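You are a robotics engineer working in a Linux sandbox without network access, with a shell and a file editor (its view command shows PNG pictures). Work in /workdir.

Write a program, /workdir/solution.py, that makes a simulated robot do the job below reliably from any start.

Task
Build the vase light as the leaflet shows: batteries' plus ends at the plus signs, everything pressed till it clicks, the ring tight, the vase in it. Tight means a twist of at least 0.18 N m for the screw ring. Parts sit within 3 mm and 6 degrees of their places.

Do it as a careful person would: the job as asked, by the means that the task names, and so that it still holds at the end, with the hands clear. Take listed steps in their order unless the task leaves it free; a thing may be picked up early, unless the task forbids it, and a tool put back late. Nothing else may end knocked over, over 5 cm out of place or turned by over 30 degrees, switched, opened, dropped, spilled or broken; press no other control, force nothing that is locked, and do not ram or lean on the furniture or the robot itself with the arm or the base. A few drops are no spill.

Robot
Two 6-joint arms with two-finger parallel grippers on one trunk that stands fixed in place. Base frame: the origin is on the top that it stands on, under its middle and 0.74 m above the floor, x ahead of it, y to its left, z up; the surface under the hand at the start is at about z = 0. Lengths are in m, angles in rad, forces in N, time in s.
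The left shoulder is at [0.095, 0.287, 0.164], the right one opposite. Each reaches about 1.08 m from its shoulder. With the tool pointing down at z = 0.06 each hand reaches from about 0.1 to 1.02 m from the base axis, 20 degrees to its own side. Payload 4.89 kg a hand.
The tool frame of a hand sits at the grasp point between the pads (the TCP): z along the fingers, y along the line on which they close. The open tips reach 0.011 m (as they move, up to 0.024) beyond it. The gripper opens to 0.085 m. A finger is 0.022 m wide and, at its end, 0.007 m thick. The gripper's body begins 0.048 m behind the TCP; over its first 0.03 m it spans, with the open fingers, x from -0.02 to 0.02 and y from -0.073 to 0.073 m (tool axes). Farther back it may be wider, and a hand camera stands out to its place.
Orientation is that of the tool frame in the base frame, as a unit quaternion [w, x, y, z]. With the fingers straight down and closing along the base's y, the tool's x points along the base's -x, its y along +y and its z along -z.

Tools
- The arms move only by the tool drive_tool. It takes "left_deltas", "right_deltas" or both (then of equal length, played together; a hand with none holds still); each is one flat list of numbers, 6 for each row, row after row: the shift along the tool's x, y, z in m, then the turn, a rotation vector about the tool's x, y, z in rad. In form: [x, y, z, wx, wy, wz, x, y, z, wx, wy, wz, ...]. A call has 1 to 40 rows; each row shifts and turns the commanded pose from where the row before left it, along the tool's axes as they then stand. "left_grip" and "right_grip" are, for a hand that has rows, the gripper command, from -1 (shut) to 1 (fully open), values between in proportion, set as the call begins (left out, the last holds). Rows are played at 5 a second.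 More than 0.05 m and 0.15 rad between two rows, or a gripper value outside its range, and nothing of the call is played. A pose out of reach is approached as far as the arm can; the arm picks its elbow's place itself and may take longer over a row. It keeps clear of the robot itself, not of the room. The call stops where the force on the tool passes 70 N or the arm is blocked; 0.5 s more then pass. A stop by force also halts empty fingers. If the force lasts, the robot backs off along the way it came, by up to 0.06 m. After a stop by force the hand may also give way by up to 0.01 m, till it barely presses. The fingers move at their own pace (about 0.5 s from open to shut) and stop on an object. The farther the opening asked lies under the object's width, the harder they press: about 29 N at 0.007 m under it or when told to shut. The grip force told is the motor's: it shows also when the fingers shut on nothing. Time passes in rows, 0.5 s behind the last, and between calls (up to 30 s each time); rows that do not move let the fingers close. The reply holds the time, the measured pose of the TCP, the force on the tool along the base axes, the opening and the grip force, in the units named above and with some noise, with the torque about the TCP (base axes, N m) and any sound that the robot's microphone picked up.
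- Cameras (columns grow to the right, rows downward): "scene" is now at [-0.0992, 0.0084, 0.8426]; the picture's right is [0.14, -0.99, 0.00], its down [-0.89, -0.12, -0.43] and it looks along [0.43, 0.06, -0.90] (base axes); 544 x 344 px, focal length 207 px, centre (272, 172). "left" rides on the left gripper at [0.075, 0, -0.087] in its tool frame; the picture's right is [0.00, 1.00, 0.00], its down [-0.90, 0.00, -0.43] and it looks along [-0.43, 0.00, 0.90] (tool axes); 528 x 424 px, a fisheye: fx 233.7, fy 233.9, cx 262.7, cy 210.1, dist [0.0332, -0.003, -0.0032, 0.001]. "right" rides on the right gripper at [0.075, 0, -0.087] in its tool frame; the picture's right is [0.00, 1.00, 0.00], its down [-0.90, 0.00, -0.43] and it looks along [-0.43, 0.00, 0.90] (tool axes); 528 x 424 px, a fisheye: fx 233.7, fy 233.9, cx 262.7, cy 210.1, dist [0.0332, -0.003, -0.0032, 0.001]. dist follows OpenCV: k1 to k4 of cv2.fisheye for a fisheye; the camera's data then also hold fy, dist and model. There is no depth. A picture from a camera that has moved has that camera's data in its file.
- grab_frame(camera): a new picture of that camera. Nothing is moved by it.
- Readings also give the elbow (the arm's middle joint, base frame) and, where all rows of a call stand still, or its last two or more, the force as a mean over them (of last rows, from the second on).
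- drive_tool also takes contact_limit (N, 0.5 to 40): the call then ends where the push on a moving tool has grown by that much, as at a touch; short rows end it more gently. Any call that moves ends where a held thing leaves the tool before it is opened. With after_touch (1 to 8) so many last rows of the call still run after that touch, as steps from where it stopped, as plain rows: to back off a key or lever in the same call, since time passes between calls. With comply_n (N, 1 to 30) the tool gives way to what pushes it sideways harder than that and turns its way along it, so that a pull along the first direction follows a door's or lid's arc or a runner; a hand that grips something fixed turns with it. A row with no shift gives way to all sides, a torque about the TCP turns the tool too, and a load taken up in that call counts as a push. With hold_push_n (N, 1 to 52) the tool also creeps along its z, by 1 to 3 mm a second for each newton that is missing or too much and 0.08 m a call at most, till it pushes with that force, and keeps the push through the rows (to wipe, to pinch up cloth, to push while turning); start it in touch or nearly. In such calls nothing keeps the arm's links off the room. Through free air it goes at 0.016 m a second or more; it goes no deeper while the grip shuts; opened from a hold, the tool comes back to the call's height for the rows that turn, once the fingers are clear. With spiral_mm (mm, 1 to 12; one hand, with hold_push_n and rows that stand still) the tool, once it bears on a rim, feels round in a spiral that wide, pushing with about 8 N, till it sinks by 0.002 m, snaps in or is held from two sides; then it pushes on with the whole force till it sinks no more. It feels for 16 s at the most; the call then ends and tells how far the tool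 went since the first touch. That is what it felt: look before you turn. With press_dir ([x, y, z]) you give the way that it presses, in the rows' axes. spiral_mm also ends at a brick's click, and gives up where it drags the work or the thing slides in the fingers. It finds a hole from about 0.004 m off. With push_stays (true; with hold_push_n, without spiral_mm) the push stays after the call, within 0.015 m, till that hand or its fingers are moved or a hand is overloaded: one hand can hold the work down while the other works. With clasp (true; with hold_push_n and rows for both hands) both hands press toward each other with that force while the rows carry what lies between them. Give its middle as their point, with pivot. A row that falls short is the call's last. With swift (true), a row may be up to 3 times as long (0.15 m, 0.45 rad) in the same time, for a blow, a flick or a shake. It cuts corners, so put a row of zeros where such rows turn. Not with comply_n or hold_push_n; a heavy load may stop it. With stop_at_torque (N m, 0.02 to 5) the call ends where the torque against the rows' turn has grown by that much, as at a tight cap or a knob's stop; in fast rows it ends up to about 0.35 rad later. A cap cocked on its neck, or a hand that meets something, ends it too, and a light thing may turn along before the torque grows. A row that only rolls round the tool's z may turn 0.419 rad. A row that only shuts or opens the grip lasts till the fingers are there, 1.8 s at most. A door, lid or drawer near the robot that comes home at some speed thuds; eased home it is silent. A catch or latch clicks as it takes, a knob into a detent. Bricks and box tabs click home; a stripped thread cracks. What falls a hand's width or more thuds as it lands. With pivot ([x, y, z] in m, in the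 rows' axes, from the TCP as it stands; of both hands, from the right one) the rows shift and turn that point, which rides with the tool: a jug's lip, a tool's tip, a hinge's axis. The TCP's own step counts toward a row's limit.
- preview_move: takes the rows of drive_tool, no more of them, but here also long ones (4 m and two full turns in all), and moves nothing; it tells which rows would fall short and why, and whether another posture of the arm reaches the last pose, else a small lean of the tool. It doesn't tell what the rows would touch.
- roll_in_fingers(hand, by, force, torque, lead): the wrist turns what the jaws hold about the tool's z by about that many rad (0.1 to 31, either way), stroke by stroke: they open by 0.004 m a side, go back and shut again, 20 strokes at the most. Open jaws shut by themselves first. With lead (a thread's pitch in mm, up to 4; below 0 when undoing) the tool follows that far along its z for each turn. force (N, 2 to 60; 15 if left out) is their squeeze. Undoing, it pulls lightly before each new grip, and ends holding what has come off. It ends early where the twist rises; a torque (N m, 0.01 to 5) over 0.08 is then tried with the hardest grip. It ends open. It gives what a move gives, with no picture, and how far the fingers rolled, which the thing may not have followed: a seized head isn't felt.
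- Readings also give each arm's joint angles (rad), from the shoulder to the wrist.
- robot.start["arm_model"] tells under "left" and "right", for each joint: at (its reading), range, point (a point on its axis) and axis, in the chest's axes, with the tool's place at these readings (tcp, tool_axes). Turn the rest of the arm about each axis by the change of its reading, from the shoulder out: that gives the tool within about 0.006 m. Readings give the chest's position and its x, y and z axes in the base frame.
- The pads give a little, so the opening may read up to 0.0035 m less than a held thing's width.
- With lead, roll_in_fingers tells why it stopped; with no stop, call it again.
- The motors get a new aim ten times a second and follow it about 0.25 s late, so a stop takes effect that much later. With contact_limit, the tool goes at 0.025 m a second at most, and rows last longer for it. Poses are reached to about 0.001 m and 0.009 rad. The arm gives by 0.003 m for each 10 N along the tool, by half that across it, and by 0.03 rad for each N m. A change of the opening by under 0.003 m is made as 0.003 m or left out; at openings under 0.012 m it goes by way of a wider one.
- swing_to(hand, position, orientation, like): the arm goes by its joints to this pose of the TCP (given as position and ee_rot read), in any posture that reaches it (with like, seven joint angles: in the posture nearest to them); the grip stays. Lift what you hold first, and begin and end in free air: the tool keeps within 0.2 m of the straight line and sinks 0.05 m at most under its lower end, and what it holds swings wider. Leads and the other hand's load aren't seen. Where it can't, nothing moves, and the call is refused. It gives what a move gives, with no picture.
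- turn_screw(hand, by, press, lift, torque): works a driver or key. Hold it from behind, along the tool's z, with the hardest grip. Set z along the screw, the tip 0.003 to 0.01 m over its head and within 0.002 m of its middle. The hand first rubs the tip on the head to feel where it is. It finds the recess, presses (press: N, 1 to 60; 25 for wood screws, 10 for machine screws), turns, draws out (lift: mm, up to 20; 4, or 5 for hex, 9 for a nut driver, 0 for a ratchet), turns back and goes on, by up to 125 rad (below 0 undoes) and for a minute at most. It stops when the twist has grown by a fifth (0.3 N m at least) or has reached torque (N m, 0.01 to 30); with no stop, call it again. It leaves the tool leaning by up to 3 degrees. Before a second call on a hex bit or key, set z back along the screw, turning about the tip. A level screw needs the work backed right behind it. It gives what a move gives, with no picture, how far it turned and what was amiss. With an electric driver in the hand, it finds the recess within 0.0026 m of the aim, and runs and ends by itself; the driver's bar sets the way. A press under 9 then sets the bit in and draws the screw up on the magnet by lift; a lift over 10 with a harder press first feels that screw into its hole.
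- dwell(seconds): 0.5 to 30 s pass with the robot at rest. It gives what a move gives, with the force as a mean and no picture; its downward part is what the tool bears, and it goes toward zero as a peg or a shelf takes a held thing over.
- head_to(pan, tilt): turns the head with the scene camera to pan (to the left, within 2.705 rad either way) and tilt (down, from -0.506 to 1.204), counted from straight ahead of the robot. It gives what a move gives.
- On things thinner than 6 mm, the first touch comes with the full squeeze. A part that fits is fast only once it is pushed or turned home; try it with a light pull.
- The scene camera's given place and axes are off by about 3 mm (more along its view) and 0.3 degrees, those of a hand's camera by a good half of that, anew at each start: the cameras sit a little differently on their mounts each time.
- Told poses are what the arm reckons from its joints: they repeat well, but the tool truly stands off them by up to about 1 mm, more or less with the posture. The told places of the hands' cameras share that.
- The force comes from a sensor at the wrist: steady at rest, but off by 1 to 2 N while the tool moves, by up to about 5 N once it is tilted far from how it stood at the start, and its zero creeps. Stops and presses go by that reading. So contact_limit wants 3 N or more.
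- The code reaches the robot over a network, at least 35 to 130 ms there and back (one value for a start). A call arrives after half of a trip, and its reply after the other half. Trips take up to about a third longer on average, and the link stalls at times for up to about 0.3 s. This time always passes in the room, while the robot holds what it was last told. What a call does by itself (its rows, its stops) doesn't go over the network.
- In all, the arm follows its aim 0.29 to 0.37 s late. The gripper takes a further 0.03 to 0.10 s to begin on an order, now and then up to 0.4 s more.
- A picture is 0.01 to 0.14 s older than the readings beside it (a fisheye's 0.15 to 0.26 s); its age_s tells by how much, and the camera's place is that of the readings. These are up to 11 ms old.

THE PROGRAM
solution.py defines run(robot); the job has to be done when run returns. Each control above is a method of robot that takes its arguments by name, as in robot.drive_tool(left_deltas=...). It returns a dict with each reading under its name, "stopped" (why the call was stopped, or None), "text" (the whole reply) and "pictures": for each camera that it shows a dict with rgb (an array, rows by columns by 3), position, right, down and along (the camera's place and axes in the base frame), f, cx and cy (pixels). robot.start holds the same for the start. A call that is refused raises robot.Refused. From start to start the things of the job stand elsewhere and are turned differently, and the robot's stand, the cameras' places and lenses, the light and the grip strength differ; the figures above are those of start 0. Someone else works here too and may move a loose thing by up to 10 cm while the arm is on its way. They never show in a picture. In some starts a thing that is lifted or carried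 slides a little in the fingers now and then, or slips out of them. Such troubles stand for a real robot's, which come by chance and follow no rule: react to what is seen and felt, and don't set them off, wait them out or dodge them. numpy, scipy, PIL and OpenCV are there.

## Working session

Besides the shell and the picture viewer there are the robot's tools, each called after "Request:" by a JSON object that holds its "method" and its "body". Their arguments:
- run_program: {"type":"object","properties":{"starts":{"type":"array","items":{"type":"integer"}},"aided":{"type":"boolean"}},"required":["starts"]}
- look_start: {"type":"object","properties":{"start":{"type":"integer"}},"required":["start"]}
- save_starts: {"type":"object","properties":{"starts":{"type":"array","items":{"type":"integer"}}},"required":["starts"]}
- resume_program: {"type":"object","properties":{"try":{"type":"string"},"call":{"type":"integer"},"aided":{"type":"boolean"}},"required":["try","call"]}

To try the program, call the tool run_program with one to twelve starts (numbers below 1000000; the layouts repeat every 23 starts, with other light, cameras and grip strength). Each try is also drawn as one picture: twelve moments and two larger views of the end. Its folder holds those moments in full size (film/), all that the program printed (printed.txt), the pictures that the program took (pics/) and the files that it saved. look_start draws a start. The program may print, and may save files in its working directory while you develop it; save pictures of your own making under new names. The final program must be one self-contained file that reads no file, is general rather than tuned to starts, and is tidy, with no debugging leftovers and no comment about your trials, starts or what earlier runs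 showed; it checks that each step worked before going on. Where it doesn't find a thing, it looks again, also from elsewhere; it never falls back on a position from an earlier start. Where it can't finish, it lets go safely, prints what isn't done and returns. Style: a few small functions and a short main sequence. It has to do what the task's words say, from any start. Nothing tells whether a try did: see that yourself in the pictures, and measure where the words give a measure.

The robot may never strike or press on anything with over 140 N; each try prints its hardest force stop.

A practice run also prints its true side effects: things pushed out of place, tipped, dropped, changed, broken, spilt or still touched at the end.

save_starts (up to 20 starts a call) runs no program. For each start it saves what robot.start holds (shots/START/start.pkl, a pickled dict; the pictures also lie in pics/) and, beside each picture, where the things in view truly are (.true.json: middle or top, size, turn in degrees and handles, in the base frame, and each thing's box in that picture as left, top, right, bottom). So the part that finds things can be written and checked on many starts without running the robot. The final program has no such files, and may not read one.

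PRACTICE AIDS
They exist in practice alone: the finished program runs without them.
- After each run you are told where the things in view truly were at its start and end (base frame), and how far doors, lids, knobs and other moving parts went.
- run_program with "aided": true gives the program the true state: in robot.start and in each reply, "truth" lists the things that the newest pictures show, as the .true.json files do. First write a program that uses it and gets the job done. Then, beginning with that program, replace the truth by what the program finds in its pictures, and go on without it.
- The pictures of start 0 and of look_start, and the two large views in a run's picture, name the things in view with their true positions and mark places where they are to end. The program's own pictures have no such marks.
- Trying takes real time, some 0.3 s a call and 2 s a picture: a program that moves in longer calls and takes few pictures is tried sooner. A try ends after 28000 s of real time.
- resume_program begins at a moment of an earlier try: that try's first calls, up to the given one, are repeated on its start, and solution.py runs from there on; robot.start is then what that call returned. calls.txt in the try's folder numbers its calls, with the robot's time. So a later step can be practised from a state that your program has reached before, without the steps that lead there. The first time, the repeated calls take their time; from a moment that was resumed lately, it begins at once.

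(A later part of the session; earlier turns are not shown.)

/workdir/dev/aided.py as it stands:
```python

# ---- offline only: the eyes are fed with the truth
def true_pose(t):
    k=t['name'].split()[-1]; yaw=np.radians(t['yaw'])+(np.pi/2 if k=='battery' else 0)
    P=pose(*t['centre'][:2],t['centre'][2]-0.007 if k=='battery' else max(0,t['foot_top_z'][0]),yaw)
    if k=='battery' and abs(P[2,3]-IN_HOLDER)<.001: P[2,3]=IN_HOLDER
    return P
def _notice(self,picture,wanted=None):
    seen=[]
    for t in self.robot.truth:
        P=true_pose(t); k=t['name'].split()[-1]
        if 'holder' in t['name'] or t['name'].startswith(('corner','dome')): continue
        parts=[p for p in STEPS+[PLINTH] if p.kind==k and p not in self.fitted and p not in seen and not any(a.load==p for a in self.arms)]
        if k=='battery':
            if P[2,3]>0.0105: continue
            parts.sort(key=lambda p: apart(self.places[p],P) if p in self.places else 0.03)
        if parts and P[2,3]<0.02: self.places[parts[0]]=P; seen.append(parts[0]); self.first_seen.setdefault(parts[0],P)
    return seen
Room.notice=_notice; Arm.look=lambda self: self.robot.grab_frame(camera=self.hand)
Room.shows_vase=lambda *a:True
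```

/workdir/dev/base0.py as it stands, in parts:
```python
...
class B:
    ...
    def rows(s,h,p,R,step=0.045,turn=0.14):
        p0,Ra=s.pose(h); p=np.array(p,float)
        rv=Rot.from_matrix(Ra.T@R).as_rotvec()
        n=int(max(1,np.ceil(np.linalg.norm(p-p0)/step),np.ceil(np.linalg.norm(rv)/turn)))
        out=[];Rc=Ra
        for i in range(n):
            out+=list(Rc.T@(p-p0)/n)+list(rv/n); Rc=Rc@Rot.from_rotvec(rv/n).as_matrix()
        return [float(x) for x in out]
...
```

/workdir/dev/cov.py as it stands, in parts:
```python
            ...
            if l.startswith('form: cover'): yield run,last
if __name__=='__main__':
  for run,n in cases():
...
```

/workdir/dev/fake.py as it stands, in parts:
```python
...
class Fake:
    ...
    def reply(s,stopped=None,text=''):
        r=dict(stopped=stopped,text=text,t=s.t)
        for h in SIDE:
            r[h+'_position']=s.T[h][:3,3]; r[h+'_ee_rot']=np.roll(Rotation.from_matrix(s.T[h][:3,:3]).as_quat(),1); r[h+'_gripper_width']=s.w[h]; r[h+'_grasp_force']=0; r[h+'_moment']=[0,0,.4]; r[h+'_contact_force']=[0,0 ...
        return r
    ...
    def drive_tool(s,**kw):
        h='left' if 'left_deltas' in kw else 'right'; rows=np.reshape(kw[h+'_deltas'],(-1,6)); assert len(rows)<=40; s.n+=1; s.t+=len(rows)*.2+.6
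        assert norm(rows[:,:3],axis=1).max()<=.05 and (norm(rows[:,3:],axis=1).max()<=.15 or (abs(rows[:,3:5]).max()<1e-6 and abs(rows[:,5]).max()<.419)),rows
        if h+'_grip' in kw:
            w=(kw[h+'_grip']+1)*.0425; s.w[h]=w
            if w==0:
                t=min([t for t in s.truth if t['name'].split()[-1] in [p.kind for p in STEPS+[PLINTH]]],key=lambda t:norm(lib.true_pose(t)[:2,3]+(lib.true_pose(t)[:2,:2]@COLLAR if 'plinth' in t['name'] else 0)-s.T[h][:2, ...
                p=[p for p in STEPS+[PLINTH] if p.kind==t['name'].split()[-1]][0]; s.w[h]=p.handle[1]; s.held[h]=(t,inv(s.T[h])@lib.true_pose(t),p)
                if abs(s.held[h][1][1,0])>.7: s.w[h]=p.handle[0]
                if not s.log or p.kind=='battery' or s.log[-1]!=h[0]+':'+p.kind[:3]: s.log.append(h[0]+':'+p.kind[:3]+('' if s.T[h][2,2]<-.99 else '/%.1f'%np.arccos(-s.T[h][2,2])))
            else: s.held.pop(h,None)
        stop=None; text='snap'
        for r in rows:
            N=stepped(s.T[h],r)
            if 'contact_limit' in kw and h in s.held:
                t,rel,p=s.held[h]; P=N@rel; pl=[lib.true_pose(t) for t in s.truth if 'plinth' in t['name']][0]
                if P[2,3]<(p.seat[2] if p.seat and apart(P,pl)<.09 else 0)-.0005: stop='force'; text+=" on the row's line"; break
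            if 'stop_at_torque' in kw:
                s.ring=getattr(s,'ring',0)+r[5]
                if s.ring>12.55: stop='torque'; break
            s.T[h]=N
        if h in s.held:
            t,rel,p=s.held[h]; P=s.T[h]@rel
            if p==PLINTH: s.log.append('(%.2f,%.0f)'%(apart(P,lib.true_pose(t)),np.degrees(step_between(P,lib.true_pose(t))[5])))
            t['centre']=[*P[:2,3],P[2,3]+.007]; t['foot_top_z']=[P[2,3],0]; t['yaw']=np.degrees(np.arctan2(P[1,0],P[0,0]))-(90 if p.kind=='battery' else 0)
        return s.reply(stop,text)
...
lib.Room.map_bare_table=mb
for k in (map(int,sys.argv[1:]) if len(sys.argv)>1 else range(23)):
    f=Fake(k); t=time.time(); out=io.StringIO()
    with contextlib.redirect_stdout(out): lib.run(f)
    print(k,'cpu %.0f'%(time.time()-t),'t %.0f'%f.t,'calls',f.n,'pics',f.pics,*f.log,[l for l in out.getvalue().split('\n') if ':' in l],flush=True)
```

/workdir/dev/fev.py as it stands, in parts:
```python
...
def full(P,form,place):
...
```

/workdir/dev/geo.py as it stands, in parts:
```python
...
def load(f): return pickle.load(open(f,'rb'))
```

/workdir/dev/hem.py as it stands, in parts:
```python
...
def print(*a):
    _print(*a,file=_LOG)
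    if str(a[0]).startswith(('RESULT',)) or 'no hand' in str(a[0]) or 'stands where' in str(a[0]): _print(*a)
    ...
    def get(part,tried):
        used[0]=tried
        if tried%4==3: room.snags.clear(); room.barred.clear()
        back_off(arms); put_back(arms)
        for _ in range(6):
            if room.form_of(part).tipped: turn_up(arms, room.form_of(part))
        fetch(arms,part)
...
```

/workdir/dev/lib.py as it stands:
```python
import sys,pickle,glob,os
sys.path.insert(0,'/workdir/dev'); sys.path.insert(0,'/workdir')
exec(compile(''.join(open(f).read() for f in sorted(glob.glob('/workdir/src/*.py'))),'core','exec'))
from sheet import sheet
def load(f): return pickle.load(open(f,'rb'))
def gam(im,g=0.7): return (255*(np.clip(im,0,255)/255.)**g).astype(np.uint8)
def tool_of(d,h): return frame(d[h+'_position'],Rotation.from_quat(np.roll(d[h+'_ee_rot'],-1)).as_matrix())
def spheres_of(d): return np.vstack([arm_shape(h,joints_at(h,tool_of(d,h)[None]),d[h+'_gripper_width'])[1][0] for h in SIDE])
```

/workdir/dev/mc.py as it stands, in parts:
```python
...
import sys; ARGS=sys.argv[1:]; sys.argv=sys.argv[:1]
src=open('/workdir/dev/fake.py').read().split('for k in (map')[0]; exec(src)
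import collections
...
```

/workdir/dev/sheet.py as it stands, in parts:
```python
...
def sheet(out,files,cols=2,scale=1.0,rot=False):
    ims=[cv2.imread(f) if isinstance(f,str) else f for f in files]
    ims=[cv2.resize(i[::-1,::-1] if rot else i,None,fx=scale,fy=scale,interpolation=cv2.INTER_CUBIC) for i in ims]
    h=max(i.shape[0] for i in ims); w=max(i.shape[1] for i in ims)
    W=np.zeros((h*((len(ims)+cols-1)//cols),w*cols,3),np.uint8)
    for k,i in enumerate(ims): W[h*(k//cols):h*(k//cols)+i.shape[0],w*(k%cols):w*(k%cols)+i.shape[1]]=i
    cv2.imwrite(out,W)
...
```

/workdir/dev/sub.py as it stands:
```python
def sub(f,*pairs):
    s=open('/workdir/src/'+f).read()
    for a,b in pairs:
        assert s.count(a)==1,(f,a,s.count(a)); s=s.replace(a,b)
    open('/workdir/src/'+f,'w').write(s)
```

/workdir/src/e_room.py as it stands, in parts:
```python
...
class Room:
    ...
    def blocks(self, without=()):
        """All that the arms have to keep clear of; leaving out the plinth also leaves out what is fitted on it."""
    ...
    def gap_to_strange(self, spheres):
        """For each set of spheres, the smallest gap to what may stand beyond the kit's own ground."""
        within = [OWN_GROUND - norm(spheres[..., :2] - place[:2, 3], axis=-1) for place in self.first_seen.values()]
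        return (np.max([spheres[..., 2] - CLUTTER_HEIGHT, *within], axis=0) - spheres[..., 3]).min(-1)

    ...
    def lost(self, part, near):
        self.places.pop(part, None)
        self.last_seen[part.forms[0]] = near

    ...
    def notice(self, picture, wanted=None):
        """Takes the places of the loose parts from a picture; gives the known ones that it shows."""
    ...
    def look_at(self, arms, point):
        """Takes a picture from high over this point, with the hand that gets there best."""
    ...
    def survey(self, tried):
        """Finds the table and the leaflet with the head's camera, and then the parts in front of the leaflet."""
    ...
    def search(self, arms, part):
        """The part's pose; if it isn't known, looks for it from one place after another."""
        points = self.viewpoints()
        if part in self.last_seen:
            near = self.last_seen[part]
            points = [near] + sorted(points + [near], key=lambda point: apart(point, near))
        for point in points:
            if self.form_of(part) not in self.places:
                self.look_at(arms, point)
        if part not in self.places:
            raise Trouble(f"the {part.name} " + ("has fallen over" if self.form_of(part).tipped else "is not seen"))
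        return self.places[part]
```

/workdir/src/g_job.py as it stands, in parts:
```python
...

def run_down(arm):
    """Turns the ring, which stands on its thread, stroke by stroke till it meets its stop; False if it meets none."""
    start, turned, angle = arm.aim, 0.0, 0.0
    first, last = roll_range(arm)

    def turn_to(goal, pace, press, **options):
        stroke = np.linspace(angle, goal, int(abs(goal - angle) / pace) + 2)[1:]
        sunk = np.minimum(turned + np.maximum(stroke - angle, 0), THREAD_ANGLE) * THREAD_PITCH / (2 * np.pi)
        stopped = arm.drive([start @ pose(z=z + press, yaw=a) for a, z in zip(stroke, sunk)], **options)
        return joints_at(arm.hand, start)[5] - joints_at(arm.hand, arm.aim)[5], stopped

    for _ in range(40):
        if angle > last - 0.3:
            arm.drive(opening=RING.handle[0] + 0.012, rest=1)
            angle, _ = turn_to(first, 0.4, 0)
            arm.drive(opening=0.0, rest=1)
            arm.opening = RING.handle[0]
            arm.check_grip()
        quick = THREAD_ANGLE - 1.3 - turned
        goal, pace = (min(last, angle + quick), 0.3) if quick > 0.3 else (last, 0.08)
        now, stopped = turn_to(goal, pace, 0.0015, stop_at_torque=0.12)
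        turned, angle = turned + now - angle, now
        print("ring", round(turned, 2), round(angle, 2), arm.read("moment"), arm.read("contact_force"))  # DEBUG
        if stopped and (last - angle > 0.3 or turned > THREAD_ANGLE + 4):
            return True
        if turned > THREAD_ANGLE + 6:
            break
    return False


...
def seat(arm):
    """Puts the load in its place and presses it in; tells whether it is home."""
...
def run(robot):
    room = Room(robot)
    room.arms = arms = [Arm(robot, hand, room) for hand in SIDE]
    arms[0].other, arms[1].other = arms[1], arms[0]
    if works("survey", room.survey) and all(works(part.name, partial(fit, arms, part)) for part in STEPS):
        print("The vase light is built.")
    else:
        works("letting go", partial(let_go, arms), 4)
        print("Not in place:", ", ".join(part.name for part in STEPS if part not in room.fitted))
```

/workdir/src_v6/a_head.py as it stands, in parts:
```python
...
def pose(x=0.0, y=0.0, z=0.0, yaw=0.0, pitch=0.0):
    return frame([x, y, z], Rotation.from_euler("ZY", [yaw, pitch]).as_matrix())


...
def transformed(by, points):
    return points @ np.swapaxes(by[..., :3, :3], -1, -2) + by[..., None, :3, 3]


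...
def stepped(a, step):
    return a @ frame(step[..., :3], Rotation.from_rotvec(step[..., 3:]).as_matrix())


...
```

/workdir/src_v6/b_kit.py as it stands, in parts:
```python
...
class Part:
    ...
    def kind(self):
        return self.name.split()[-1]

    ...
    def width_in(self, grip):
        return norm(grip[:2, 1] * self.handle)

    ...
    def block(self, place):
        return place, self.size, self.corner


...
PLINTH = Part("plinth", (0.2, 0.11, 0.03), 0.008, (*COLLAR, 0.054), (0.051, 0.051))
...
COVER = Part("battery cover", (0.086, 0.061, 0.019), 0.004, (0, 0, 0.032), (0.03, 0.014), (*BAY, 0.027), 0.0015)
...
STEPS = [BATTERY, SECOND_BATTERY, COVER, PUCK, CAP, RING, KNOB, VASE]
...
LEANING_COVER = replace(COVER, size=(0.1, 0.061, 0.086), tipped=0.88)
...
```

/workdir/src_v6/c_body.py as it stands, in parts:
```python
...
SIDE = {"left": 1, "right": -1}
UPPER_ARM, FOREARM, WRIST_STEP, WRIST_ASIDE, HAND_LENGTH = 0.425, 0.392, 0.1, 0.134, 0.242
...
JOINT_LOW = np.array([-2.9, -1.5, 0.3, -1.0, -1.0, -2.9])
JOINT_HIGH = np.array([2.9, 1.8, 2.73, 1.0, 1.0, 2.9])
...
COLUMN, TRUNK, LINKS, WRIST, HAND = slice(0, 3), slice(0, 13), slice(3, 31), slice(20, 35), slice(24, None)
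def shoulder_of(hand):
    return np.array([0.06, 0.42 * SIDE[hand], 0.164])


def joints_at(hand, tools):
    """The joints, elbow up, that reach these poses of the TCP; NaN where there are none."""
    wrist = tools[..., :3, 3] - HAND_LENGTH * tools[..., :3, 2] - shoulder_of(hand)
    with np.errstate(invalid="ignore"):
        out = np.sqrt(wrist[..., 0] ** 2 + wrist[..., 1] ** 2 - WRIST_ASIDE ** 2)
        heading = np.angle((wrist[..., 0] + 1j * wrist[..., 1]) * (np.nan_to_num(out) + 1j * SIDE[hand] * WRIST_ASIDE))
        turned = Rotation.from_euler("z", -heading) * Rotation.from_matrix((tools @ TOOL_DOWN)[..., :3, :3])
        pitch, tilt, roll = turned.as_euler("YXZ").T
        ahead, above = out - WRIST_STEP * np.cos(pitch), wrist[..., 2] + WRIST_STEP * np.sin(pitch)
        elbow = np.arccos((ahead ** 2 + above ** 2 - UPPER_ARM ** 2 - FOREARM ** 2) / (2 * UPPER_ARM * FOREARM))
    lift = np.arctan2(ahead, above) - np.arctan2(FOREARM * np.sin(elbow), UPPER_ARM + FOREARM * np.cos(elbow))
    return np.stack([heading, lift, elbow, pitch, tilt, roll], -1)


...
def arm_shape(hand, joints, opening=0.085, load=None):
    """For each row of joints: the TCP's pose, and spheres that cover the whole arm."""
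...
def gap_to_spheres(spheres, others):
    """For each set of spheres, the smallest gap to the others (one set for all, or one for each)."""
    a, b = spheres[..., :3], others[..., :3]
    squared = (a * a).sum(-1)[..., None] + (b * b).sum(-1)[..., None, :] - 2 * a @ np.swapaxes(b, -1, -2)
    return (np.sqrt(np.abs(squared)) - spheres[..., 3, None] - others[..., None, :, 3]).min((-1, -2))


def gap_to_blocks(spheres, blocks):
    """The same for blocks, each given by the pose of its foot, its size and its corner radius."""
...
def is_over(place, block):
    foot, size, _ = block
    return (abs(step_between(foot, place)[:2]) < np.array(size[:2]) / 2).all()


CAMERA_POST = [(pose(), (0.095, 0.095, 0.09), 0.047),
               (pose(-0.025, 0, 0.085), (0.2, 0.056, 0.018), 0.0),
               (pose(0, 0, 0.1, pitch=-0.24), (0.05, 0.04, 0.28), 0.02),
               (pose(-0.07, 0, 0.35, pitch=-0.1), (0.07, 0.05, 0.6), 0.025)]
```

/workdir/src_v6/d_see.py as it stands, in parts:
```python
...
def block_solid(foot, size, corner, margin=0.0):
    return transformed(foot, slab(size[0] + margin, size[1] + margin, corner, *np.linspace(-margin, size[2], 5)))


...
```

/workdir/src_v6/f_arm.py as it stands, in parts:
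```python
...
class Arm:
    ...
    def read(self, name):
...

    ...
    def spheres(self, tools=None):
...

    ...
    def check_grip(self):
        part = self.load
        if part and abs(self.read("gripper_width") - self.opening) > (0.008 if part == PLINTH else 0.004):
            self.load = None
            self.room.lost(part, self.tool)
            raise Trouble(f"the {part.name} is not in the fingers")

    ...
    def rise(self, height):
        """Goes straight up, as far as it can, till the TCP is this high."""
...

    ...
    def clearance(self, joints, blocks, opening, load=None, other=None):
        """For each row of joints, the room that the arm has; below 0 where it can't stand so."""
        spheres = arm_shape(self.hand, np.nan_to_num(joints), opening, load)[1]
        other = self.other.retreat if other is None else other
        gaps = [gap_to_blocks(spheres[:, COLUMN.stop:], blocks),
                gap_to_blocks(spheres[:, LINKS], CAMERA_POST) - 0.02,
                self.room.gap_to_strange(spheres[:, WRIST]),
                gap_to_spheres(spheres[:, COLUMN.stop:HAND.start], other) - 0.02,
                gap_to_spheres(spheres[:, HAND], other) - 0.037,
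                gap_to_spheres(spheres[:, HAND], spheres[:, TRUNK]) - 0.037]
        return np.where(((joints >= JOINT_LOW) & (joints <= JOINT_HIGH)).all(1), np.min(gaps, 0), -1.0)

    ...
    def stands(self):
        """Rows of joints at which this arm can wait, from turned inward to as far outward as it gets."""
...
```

View /tmp/a.png

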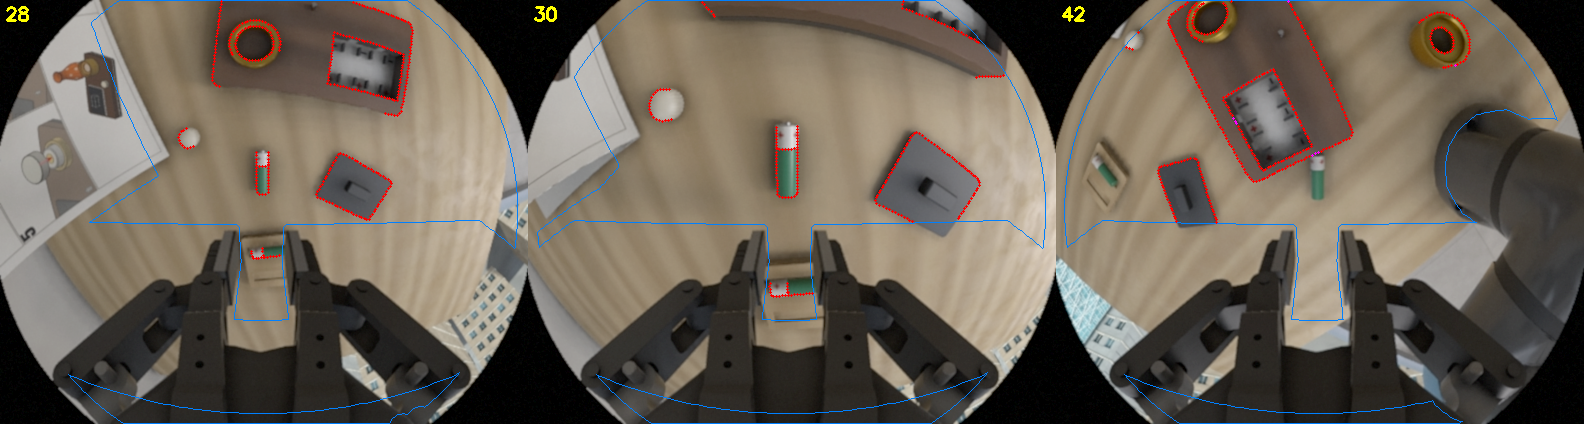

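```bash
cd /workdir; export OMP_NUM_THREADS=1 OPENBLAS_NUM_THREADS=1; cat > dev/dead.py <<'E'
import sys; ARGS=sys.argv[1:]; sys.argv=sys.argv[:1]
exec(open('/workdir/dev/fake.py').read().split('for k in (map')[0])
np.set_printoptions(precision=3,suppress=True,linewidth=170)
d=load('/workdir/runs/054_start342/p042.pkl')
f=Fake(342%23); room=Room(f); room.arms=arms=[Arm(f,h,room) for h in SIDE]; arms[0].other,arms[1].other=arms[1],arms[0]
room.survey(0); room.table=d['table']; room.leaflet=d['leaflet']
for a in arms:
    a.aim=d['arms'][a.hand]['aim'].copy(); a.opening=d['arms'][a.hand]['opening']; f.T[a.hand]=a.aim.copy(); f.w[a.hand]=a.opening; a.reading=f.reply()
L,Rr=arms; Rr.rise(0.2)
def gaps(arm,j):
    s=arm_shape(arm.hand,j,arm.opening)[1]; o=arm.other.spheres()[0]
    return np.array([gap_to_blocks(s[:,COLUMN.stop:],room.blocks()),gap_to_blocks(s[:,LINKS],CAMERA_POST)-.02,room.gap_to_strange(s[:,WRIST]),gap_to_spheres(s[:,COLUMN.stop:HAND.start],o)-.02,gap_to_spheres(s[:,HAND],o)-.037,gap_to_spheres(s[:,HAND],s[:,TRUNK])-.037]).T
if __name__=='__main__':
  for a in arms: j=joints_at(a.hand,a.aim[None]); print(a.hand,j,gaps(a,j))
  t0=Arm.travel
  def tr(self,tools,opening=None):
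    j=joints_at(self.hand,np.array(tools[:1])); print('travel',self.hand,tools[0][:3,3],j,gaps(self,j)); return t0(self,tools,opening)
  Arm.travel=tr
  for i in range(3):
    try: room.look_at(arms,Rr.aim); print('ok')
    except Trouble as e: print(e)
E
python3 dev/dead.py
```

```text
left [[ 2.8    0.2    1.65   0.     0.    -2.759]] [[0.149 0.352 0.218 0.075 0.53  0.259]]
right [[1.176 1.201 0.046 0.    0.    0.35 ]] [[0.03  0.01  0.188 0.28  0.058 0.259]]
travel right [0.236 0.313 0.3  ] [[1.156 0.632 0.849 0.    0.    2.509]] [[0.07  0.05  0.288 0.319 0.116 0.259]]
the right arm finds no free way
travel right [0.181 0.333 0.3  ] [[1.235 0.66  0.802 0.    0.    1.906]] [[0.055 0.035 0.288 0.265 0.074 0.259]]
the right arm finds no free way
travel right [0.241 0.298 0.3  ] [[ 1.142  0.592  0.915  0.     0.    -2.19 ]] [[0.079 0.059 0.288 0.331 0.126 0.259]]
the right arm finds no free way
```

```bash
cd /workdir/dev; export OMP_NUM_THREADS=1 OPENBLAS_NUM_THREADS=1; python3 - <<'E'
from sub import sub
sub('c_body.py',
('''    """The joints, elbow up, that reach these poses of the TCP; NaN where there are none."""''',
 '''    """The joints, elbow up, that reach these poses of the TCP or stretch toward them; NaN where there are none."""'''),
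('''        elbow = np.arccos((ahead ** 2 + above ** 2 - UPPER_ARM ** 2 - FOREARM ** 2) / (2 * UPPER_ARM * FOREARM))
''','''        span = np.minimum(np.hypot(ahead, above), UPPER_ARM + FOREARM - 1e-6)
        elbow = np.arccos((span ** 2 - UPPER_ARM ** 2 - FOREARM ** 2) / (2 * UPPER_ARM * FOREARM))
'''))
sub('f_arm.py',
('''        other = self.other.retreat if other is None else other
        gaps = [gap_to_blocks(spheres[:, COLUMN.stop:], blocks),
''','''        other = self.other.retreat if other is None else other
        past_limit = np.nan_to_num(np.maximum(JOINT_LOW - joints, joints - JOINT_HIGH), nan=10).max(1)
        gaps = [np.where(past_limit > 0, -0.1 * past_limit, np.inf),
                gap_to_blocks(spheres[:, COLUMN.stop:], blocks),
'''),
('''        return np.where(((joints >= JOINT_LOW) & (joints <= JOINT_HIGH)).all(1), np.min(gaps, 0), -1.0)''','''        return np.min(gaps, 0)'''))
E
cd ..; python3 dev/dead.py; grep -n "joints_at" src/*.py | cut -c1-150
```

```text
left [[ 2.8    0.2    1.65   0.     0.    -2.759]] [[0.149 0.352 0.218 0.075 0.53  0.259]]
right [[1.176 1.201 0.046 0.    0.    0.35 ]] [[0.03  0.01  0.188 0.28  0.058 0.259]]
travel right [0.236 0.313 0.3  ] [[1.156 0.632 0.849 0.    0.    2.509]] [[0.07  0.05  0.288 0.319 0.116 0.259]]
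ok
travel right [0.201 0.293 0.3  ] [[1.19  0.551 0.98  0.    0.    2.476]] [[0.085 0.065 0.288 0.307 0.08  0.259]]
ok
travel right [0.167 0.273 0.3  ] [[1.226 0.479 1.09  0.    0.    2.44 ]] [[0.105 0.085 0.288 0.297 0.072 0.259]]
ok
src/c_body.py:19:def joints_at(hand, tools):
src/f_arm.py:67:        joints = joints_at(self.hand, self.aim[None] if tools is None else tools)
src/f_arm.py:127:        self.room.barred.setdefault(self.hand, []).append(joints_at(self.hand, tool))
src/f_arm.py:190:        ends = joints_at(self.hand, np.array([self.aim, goal]))
src/f_arm.py:200:        raised = joints_at(self.hand, np.array([pose(z=z) @ tool for z in (0.06, 0.15) for tool in (self.aim, goal)]))
src/f_arm.py:216:        stands, here, column = [], joints_at(self.hand, self.aim), self.other.spheres()[0, COLUMN]
src/f_arm.py:232:            way = norm((stands - joints_at(self.hand, self.aim)) * JOINT_COST, axis=1)
src/f_arm.py:243:        needed = joints_at(self.hand, np.array(tools))
src/f_arm.py:260:        joints = joints_at(self.hand, ways.reshape(-1, 4, 4))
src/f_arm.py:266:        way = norm((joints - joints_at(self.hand, self.aim)) * JOINT_COST, axis=1)
src/g_job.py:112:        room = arm.clearance(joints_at(arm.hand, goal @ offsets), arm.room.blocks(), opening, arm.load)
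src/g_job.py:293:    joints = joints_at(arm.hand, arm.aim) - np.outer(angles, np.eye(6)[5])
src/g_job.py:308:        return joints_at(arm.hand, start)[5] - joints_at(arm.hand, arm.aim)[5], stopped
src/g_job.py:354:            merit += 3 * np.nan_to_num(joints_at(arm.hand, part.on(plinth) @ tools())[:, 5])
```

```bash
cd /workdir; export OMP_NUM_THREADS=1 OPENBLAS_NUM_THREADS=1; cat > dev/fuzz.py <<'E'
# planning only: random drops and random moves of loose things, with perfect eyes
import sys; ARGS=sys.argv[1:]; sys.argv=sys.argv[:1]
exec(open('/workdir/dev/fake.py').read().split('for k in (map')[0])
import collections,traceback
np.set_printoptions(precision=3,suppress=True,linewidth=170)
class Fuzz(Fake):
    def __init__(s,k,seed):
        super().__init__(k); s.R=np.random.default_rng(seed); s.true={}; s.room=None; s.events=[]; s.drops=0; s.moves=0
        for t in s.truth:
            ps=[p for p in STEPS+[PLINTH] if p.kind==t['name'].split()[-1] and p not in s.true]
            if ps and 'holder' not in t['name']: s.true[ps[0]]=lib.true_pose(t)
        s.hold=[v.copy() for p,v in s.true.items() if p.kind=='battery']
    def free(s,form,P,gap=0.0):
        room=s.room; pts=np.insert(block_solid(*form.block(P)),3,0,axis=1)[None]
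        bl=[p.block(v) for p,v in s.true.items() if p.forms[0]!=form.forms[0]]+CAMERA_POST[:1]+[(room.leaflet@pose(.1),(.2,.43,.2),0)]+[(pose(*shoulder_of(h)[:2]),(.16,.16,.2),.08) for h in SIDE]+[(h@pose(z=-.008),(.07,.05,.011),0) for h in s.hold]
        l=transformed(inv(room.table),pts[0,:,:3])
        back=[gap_to_blocks(np.insert(block_solid(*b),3,0,axis=1)[None],[form.block(P)])[0] for b in bl]
        return gap_to_blocks(pts,bl)[0]>gap and min(back)>0 and l[:,0].max()<0 and l[:,0].min()>-.85 and l[:,1].max()<0
    def land(s,part,at):
        forms=part.forms; form=forms[s.R.integers(len(forms))]
        for i in range(400):
            P=pose(*(at[:2]+s.R.normal(0,.025+i*.0005,2)),0,s.R.uniform(-3.2,3.2))
            if s.free(form,P,.0005): s.true[form]=P; s.events.append(f'drop {form.kind}{"~"*form.tipped} {P[:2,3]}'); return
    def someone(s):
        ps=[p for p in s.true if p.kind!='battery' and not any(a.load==p for a in s.room.arms) and all(a.aim[2,3]>.16 for a in s.room.arms)]
        if not ps: return
        p=ps[s.R.integers(len(ps))]
        for i in range(50):
            a=s.R.uniform(0,6.3); P=pose(*s.R.uniform(.03,.1)*np.array([np.cos(a),np.sin(a)]))@s.true[p]@pose(yaw=s.R.uniform(-.4,.4))
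            if s.free(p,P,.015) and gap_to_blocks(np.insert(block_solid(*p.block(P)),3,0,axis=1)[None],CAMERA_POST[:1])[0]>.06: s.true[p]=P; s.moves+=1; s.events.append(f'move {p.kind} {P[:2,3]}'); return
    def drive_tool(s,**kw):
        h='left' if 'left_deltas' in kw else 'right'; rows=np.reshape(kw[h+'_deltas'],(-1,6)); assert len(rows)<=40; s.n+=1; s.t+=len(rows)*.2+.6
        assert s.n<2500
        assert norm(rows[:,:3],axis=1).max()<=.05 and (norm(rows[:,3:],axis=1).max()<=.15 or (abs(rows[:,3:5]).max()<1e-6 and abs(rows[:,5]).max()<.419)),rows
        arm=[a for a in s.room.arms if a.hand==h][0]; f=sys._getframe(2); who=f.f_code.co_name
        if h+'_grip' in kw:
            s.w[h]=(kw[h+'_grip']+1)*.0425
            if s.w[h]==0 and who=='grasp': s.w[h]=f.f_locals['part'].width_in(f.f_locals['grip']); s.true.pop(f.f_locals['part'],None)
            if s.w[h]==0 and who=='run_down': s.w[h]=.055
            if who=='release':
                p=f.f_locals['part']; P=s.room.places[p].copy()
                if p==LEANING_COVER: p=COVER; P=pose(*P[:2,3],0,np.arctan2(P[1,0],P[0,0]))
                if P[2,3]<.01: P[2,3]=0; s.true[p]=P
                if p==PLINTH: s.events.append('shift')
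        stop=None; text='snap'; slip=None
        if arm.load and arm.load!=PLINTH and who=='follow' and s.drops<3 and s.R.random()<.07: slip=s.R.integers(len(rows))
        for i,r in enumerate(rows):
            N=stepped(s.T[h],r)
            if 'contact_limit' in kw and arm.load:
                p=arm.load; P=N@arm.held; pl=s.true.get(PLINTH,pose(9))
                if P[2,3]<(p.seat[2] if p.seat and is_over(P,PLINTH.block(pl)) else 0)-.0005: stop='force'; text+=" on the row's line"; break
            if 'stop_at_torque' in kw:
                s.ring=getattr(s,'ring',0)+r[5]
                if s.ring>12.55: stop='torque'; break
            s.T[h]=N
            if i==slip: s.drops+=1; s.w[h]=0; stop='left'; s.land(arm.load.forms[0],N[:3,3]); break
        if s.moves<1 and s.n>8 and s.R.random()<.01: s.someone()
        return s.reply(stop,text)
def _notice(self,picture,wanted=None):
    f=self.robot; f.room=self
    for p,P in f.true.items():
        if p in self.fitted: continue
        for form in p.forms:
            if form!=p: self.places.pop(form,None)
        self.places[p]=P.copy(); self.first_seen.setdefault(p.forms[0],P)
    return list(f.true)
def _locate(self,arm,part,closely=False):
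    place=self.places[part]
    if part not in self.notice(None): self.lost(part,place)
    return part in self.places
_init=Room.__init__
def _in(self,robot): _init(self,robot); robot.room=self
Room.notice=_notice; Room.locate=_locate; Room.__init__=_in
def one(seed,show=False):
    lib.RANDOM=np.random.default_rng(seed); f=Fuzz(seed%23,seed); t=time.time(); out=io.StringIO()
    with contextlib.redirect_stdout(out): lib.run(f)
    L=out.getvalue().split('\n'); ok=any('is built' in l for l in L)
    C=collections.Counter(l.split(': ')[-1] for l in L if ': ' in l and 'not in the fingers' not in l and 'fallen over' not in l and 'Not in' not in l and not l.startswith(' '))
    print(seed,'ok' if ok else 'FAIL','cpu %.0f'%(time.time()-t),'calls',f.n,dict(C) if C else '',f.events if not ok or show else len(f.events),flush=True)
    if show: print(out.getvalue())
    return f
if ARGS and ARGS[0]=='show': one(int(ARGS[1]),True)
elif ARGS:
    for seed in range(int(ARGS[0]),int(ARGS[1])): one(seed)
E
(timeout 570 python3 dev/fuzz.py 0 23 > /tmp/z1.txt 2>&1 & timeout 570 python3 dev/fuzz.py 23 46 > /tmp/z2.txt 2>&1; wait); cat /tmp/z1.txt /tmp/z2.txt | cut -c1-330
```

```text
0 ok cpu 4 calls 210  4
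1 ok cpu 16 calls 226 {'the left arm finds no free way': 1} 3
2 ok cpu 19 calls 225  4
3 ok cpu 3 calls 244 {'no hand gets at the dimmer knob': 1} 4
4 ok cpu 11 calls 218  3
5 ok cpu 8 calls 210 {'no hand gets at the first battery': 1} 5
6 ok cpu 37 calls 233  4
7 ok cpu 37 calls 284  5
8 ok cpu 9 calls 192  3
9 ok cpu 23 calls 240  3
10 ok cpu 20 calls 279  3
11 ok cpu 9 calls 218  3
12 ok cpu 12 calls 251  3
13 ok cpu 3 calls 183  4
14 ok cpu 11 calls 175  4
15 ok cpu 3 calls 164  1
16 ok cpu 11 calls 186  2
17 ok cpu 30 calls 208  5
18 ok cpu 32 calls 249  4
19 ok cpu 7 calls 206  3
20 FAIL cpu 6 calls 70 {'no hand gets at the battery cover': 5} ['drop cover~~ [0.357 0.456]']
21 ok cpu 33 calls 264 {'no hand gets at the battery cover': 1} 6
22 ok cpu 5 calls 197  3
23 ok cpu 2 calls 148  1
24 ok cpu 4 calls 201  2
25 ok cpu 12 calls 174  2
26 ok cpu 4 calls 227  4
27 ok cpu 3 calls 179  3
28 ok cpu 8 calls 211  4
29 ok cpu 34 calls 239  4
30 ok cpu 33 calls 300  5
31 ok cpu 6 calls 167  4
32 ok cpu 15 calls 227  3
33 ok cpu 13 calls 224  2
34 ok cpu 10 calls 235  4
35 ok cpu 6 calls 241  4
36 ok cpu 7 calls 254  3
37 ok cpu 21 calls 239  3
38 ok cpu 6 calls 224  3
39 ok cpu 5 calls 226  3
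40 ok cpu 31 calls 193  4
41 ok cpu 33 calls 232 {'no hand gets at the second battery': 1} 3
42 ok cpu 9 calls 212  3
43 ok cpu 9 calls 258  4
44 ok cpu 26 calls 221  5
45 ok cpu 5 calls 178  2
```

```bash
cd /workdir; export OMP_NUM_THREADS=1 OPENBLAS_NUM_THREADS=1; (timeout 3000 python3 dev/fuzz.py 46 230 > /tmp/z1.txt 2>&1 & timeout 3000 python3 dev/fuzz.py 230 414 > /tmp/z2.txt 2>&1; wait); grep -h FAIL /tmp/z1.txt /tmp/z2.txt | cut -c1-330; cat /tmp/z1.txt /tmp/z2.txt | wc -l
```

```text
Still running in the background as job /tmp/bash_jobs.1000/e7d612946f9b (pid 16856).
```

```bash
grep -h FAIL /tmp/z1.txt /tmp/z2.txt | cut -c1-330; cat /tmp/z1.txt /tmp/z2.txt | wc -l
```

```text
72 FAIL cpu 79 calls 128 {'the left arm finds no free way': 12} ['drop battery [0.503 0.548]', 'move vase [0.185 0.239]']
81 FAIL cpu 5 calls 50 {'no hand gets at the first battery': 11} ['drop battery [ 0.15  -0.357]', 'shift']
112 FAIL cpu 5 calls 70 {'no hand gets at the battery cover': 5} ['drop cover~~ [0.188 0.391]']
136 FAIL cpu 285 calls 100 {'there is no free place for the lamp puck': 1, "the plinth stands where the hands can't work on it": 11} ['shift', 'drop cover~~ [0.327 0.789]', 'move vase [0.251 0.333]']
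241 FAIL cpu 5 calls 129 {'no hand gets at the battery cover': 4} ['drop cover~~ [0.148 0.018]', 'drop cover~~ [ 0.114 -0.003]', 'shift']
242 FAIL cpu 5 calls 128 {'no hand gets at the second battery': 10} ['drop battery [ 0.134 -0.2  ]', 'drop battery [ 0.198 -0.1  ]', 'drop battery [ 0.115 -0.329]', 'shift']
256 FAIL cpu 95 calls 231 {'the left arm finds no free way': 14} ['drop battery [0.592 0.459]', 'drop cap~~ [0.417 0.14 ]', 'drop cap~~ [0.388 0.334]', 'move vase [0.188 0.245]']
285 FAIL cpu 14 calls 217 {'no hand gets at the vase': 5} ['drop battery [0.458 0.363]', 'drop knob~ [0.416 0.449]', 'drop vase~ [0.242 0.486]']
311 FAIL cpu 4 calls 39 {'no hand gets at the first battery': 11} ['drop battery [ 0.158 -0.376]']
314 FAIL cpu 4 calls 180 {'no hand gets at the vase': 5} ['drop cover~~ [0.612 0.484]', 'drop cover [0.311 0.198]', 'move cover [0.221 0.202]', 'drop vase~ [0.221 0.302]']
321 FAIL cpu 25 calls 116 {'the right arm finds no free way': 12} ['drop battery [ 0.248 -0.139]', 'drop battery [ 0.176 -0.111]', 'drop battery [ 0.244 -0.158]']
208
```

```bash
cd /workdir; export OMP_NUM_THREADS=1 OPENBLAS_NUM_THREADS=1; cat > dev/why.py <<'E'
import sys; A=sys.argv[1:]; sys.argv=sys.argv[:1]
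exec(open('/workdir/dev/fuzz.py').read())
def gaps(arm,j,o=None):
    s=arm_shape(arm.hand,j,arm.opening,arm.load)[1]; o=arm.other.spheres()[0] if o is None else o
    return np.array([gap_to_blocks(s[:,COLUMN.stop:],arm.room.blocks()),gap_to_blocks(s[:,LINKS],CAMERA_POST)-.02,arm.room.gap_to_strange(s[:,WRIST]),gap_to_spheres(s[:,COLUMN.stop:HAND.start],o)-.02,gap_to_spheres(s[:,HAND],o)-.037,gap_to_spheres(s[:,HAND],s[:,TRUNK])-.037]).T
t0=Arm.travel; CNT=[0]; LAST=[]
def tr(self,tools,opening=None):
    try: return t0(self,tools,opening)
    except Trouble as e:
        if 'free way' in str(e):
            CNT[0]+=1; j=joints_at(self.hand,np.array(tools[:1]))
            if CNT[0]>2:
                print('goal',self.hand,tools[0][:3,3],j,gaps(self,j),'retreat',gaps(self,j,self.other.retreat),sys._getframe(1).f_code.co_name,file=sys.stderr)
                for a in self.room.arms: j=joints_at(a.hand,a.aim[None]); print('  at',a.hand,a.aim[:3,3],j,gaps(a,j),a.load and a.load.name,'stands',len(a.stands()),a.stands()[[0,-1],0],file=sys.stderr)
                LAST[:]=[self,tools]
            if CNT[0]>3: raise KeyboardInterrupt
        raise
Arm.travel=tr
def draw(room,name='/tmp/a.png'):
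    im=np.full((700,900,3),255,np.uint8); px=lambda p:(int(500-p[1]*450),int(480-p[0]*450))
    for b in room.blocks():
        if b[1][0]<.9: cv2.polylines(im,[cv2.convexHull(np.int32([px(p) for p in block_solid(*b)]))],True,(0,0,0))
    for p,P in room.robot.true.items(): cv2.polylines(im,[cv2.convexHull(np.int32([px(q) for q in block_solid(*p.block(P))]))],True,(0,0,255)); cv2.putText(im,p.kind[:3]+'~'*p.tipped,px(P[:2,3]),0,.35,(0,120,0))
    for a,c in zip(room.arms,((255,160,160),(160,200,255))):
        for s in a.spheres()[0]: cv2.circle(im,px(s),int(s[3]*450),c)
    cv2.imwrite(name,im)
if A:
  for seed in A:
    CNT[0]=0
    try: f=one(int(seed)); room=f.room
    except KeyboardInterrupt: room=LAST[0].room
    draw(room,f'/tmp/w{seed}.png')
  sheet('/tmp/a.png',[cv2.imread(f'/tmp/w{s}.png')[80:620,100:800] for s in A],min(3,len(A)))
E
python3 dev/why.py 72 256 321 2>&1 | cut -c1-260
```

```text
goal left [0.364 0.561 0.177] [[ 0.846 -0.384  2.317  0.     0.     2.244]] [[0.009 0.143 0.165 0.207 0.48  0.155]] retreat [[0.009 0.143 0.165 0.421 0.699 0.155]] home_in
  at left [0.443 0.405 0.209] [[ 0.317 -0.27   2.16   0.     0.     1.513]] [[0.013 0.142 0.197 0.273 0.384 0.193]] None stands 30 [-0.8  0.2]
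  at right [ 0.218 -0.15   0.362] [[ 0.6   -0.5    1.9    0.     0.    -1.594]] [[0.094 0.175 0.35  0.436 0.256 0.194]] None stands 12 [0.8 0.2]
goal left [0.386 0.595 0.177] [[ 0.863 -0.276  2.251  0.     0.     1.179]] [[0.01  0.19  0.165 0.233 0.517 0.174]] retreat [[0.01  0.19  0.165 0.459 0.736 0.174]] home_in
  at left [0.443 0.405 0.209] [[ 0.317 -0.27   2.16   0.     0.     1.513]] [[0.013 0.142 0.197 0.273 0.384 0.193]] None stands 30 [-0.8  0.2]
  at right [ 0.218 -0.15   0.362] [[ 0.6   -0.5    1.9    0.     0.    -1.594]] [[0.094 0.175 0.35  0.436 0.256 0.194]] None stands 12 [0.8 0.2]
goal left [0.382 0.583 0.174] [[ 0.991 -0.328  2.292  0.052 -0.193  1.308]] [[0.018 0.187 0.159 0.211 0.533 0.156]] retreat [[0.018 0.187 0.159 0.46  0.742 0.156]] home_in
  at left [0.443 0.405 0.209] [[ 0.317 -0.27   2.16   0.    -0.     1.513]] [[0.014 0.142 0.197 0.261 0.391 0.193]] None stands 30 [-0.8  0.2]
  at right [ 0.161 -0.124  0.362] [[ 0.8   -0.5    1.9    0.     0.     0.704]] [[0.13  0.176 0.35  0.417 0.244 0.214]] None stands 12 [0.8 0.2]
goal left [0.373 0.569 0.174] [[ 0.991 -0.441  2.384 -0.053 -0.193  1.842]] [[0.018 0.142 0.159 0.175 0.496 0.136]] retreat [[0.018 0.142 0.159 0.413 0.7   0.136]] home_in
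  at left [0.443 0.405 0.209] [[ 0.317 -0.27   2.16   0.    -0.     1.513]] [[0.014 0.142 0.197 0.261 0.391 0.193]] None stands 30 [-0.8  0.2]
  at right [ 0.161 -0.124  0.362] [[ 0.8   -0.5    1.9    0.     0.     0.704]] [[0.13  0.176 0.35  0.417 0.244 0.214]] None stands 12 [0.8 0.2]
goal right [0.16  0.319 0.182] [[1.255 0.63  1.156 0.    0.    0.567]] [[ 0.061  0.041  0.17   0.12  -0.051  0.259]] retreat [[0.061 0.041 0.17  0.259 0.013 0.259]] home_in
  at left [0.509 0.286 0.333] [[-0.    -0.1    1.7    0.     0.     2.495]] [[0.101 0.153 0.321 0.538 0.693 0.256]] None stands 51 [-0.8  1.8]
  at right [-0.052 -0.986  0.23 ] [[-2.     0.2    1.65   0.     0.     0.091]] [[0.12  0.332 0.218 0.564 0.968 0.259]] None stands 92 [ 0.8 -2.8]
goal right [0.16  0.319 0.182] [[1.255 0.63  1.156 0.    0.    0.567]] [[ 0.061  0.041  0.17   0.12  -0.051  0.259]] retreat [[0.061 0.041 0.17  0.259 0.013 0.259]] home_in
  at left [0.509 0.286 0.333] [[-0.    -0.1    1.7    0.     0.     2.495]] [[0.101 0.153 0.321 0.538 0.693 0.256]] None stands 51 [-0.8  1.8]
  at right [-0.052 -0.986  0.23 ] [[-2.     0.2    1.65   0.     0.     0.091]] [[0.12  0.332 0.218 0.564 0.968 0.259]] None stands 92 [ 0.8 -2.8]
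```

View /tmp/a.png

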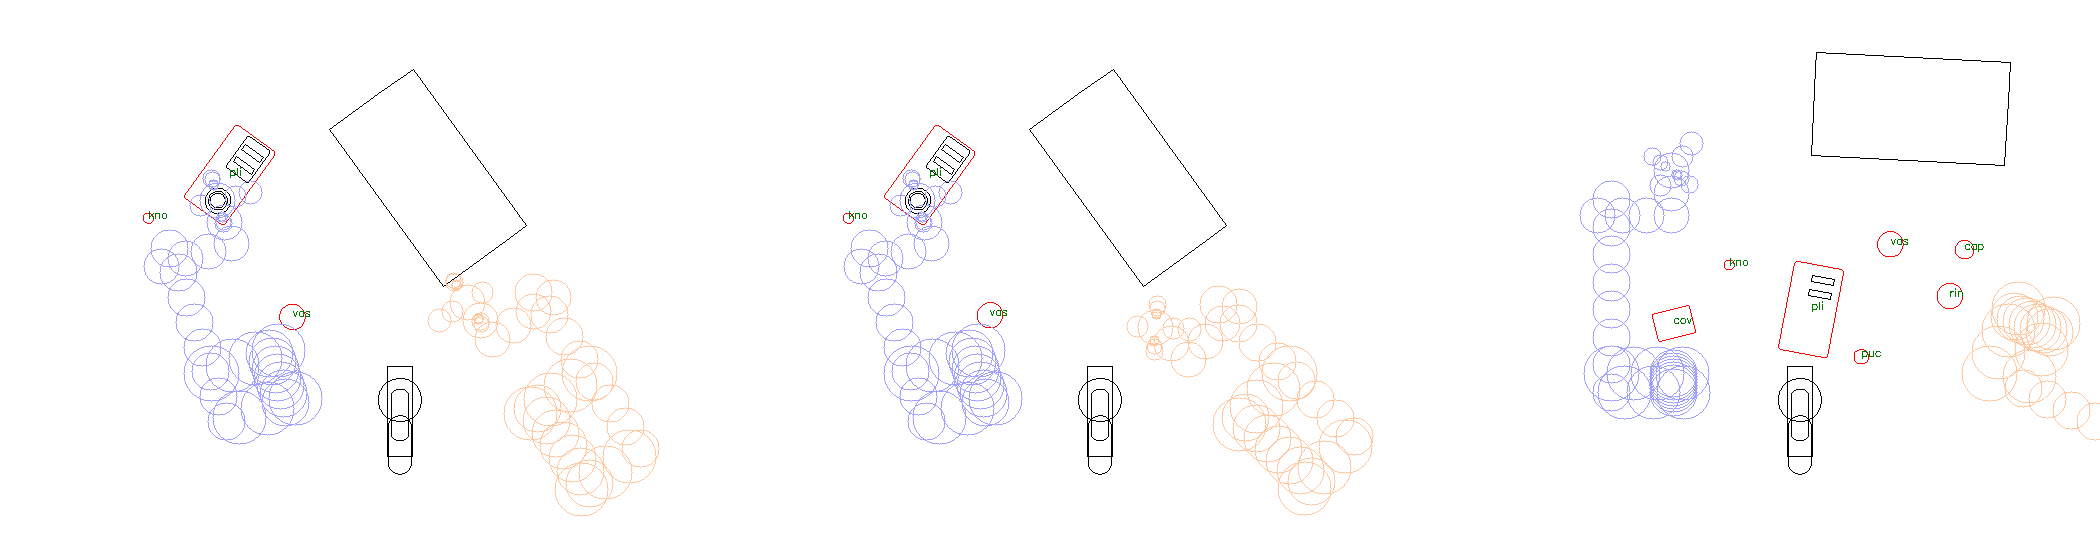

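```bash
cd /workdir; export OMP_NUM_THREADS=1 OPENBLAS_NUM_THREADS=1; python3 - <<'E'
import glob,re,ast,numpy as np,collections
seen=set()
for f in sorted(glob.glob('runs/*/log.txt')):
    L=open(f).read().split('\n'); cur=None; dropped=set(); st=f.split('start')[1].split('/')[0]
    for l in L:
        if ' pic ' in l: cur=l
        if 'not in the fingers' in l or l.startswith('DROP') or 'reach_for' in l or 'shift_plinth' in l or 'set_down' in l: dropped.add(1)
        m=re.match(r'\s+moved (.*) (\(\[.*\)) -> (\(\[.*\))',l)
        if m and not dropped:
            a,b=ast.literal_eval(m[2]),ast.literal_eval(m[3]); d=np.linalg.norm(np.subtract(a[0],b[0]))
            if d>.015 and abs(a[0][2]-b[0][2])<.002 and (st,m[1]) not in seen: seen.add((st,m[1])); print(f.split('/')[1],m[1],round(d,3),b[1]-a[1],cur[:70])
E
python3 dev/why.py 20 81 112 241 242 285 311 314 2>&1 | cut -c1-200 | grep -v '^ '
```

```text
021_start230 lamp puck 0.097 -4.0 #74 pic left lamp puck ['home_in', 'take', 'fetch']
021_start234 battery cover 0.069 0.0 #51 pic left battery cover ['home_in', 'take', 'fetch']
023_start243 screw ring 0.052 0.0 #130 pic right screw ring ['home_in', 'take', 'fetch']
025_start253 battery cover 0.083 9.0 #67 pic left battery cover ['home_in', 'take', 'fetch']
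049_start333 battery cover 0.052 6.0 #55 pic left battery cover ['home_in', 'come_over', 'take']
051_start330 battery cover 0.069 2.0 #57 pic right battery cover ['home_in', 'come_over', 'take']
051_start339 battery cover 0.088 6.0 #57 pic left battery cover ['home_in', 'come_over', 'take']
20 FAIL cpu 8 calls 70 {'no hand gets at the battery cover': 5} ['drop cover~~ [0.357 0.456]']
81 FAIL cpu 7 calls 50 {'no hand gets at the first battery': 11} ['drop battery [ 0.15  -0.357]', 'shift']
112 FAIL cpu 9 calls 70 {'no hand gets at the battery cover': 5} ['drop cover~~ [0.188 0.391]']
241 FAIL cpu 7 calls 129 {'no hand gets at the battery cover': 4} ['drop cover~~ [0.148 0.018]', 'drop cover~~ [ 0.114 -0.003]', 'shift']
242 FAIL cpu 7 calls 128 {'no hand gets at the second battery': 10} ['drop battery [ 0.134 -0.2  ]', 'drop battery [ 0.198 -0.1  ]', 'drop battery [ 0.115 -0.329]', 'shift']
285 FAIL cpu 20 calls 217 {'no hand gets at the vase': 5} ['drop battery [0.458 0.363]', 'drop knob~ [0.416 0.449]', 'drop vase~ [0.242 0.486]']
311 FAIL cpu 6 calls 39 {'no hand gets at the first battery': 11} ['drop battery [ 0.158 -0.376]']
314 FAIL cpu 7 calls 180 {'no hand gets at the vase': 5} ['drop cover~~ [0.612 0.484]', 'drop cover [0.311 0.198]', 'move cover [0.221 0.202]', 'drop vase~ [0.221 0.302]']
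```

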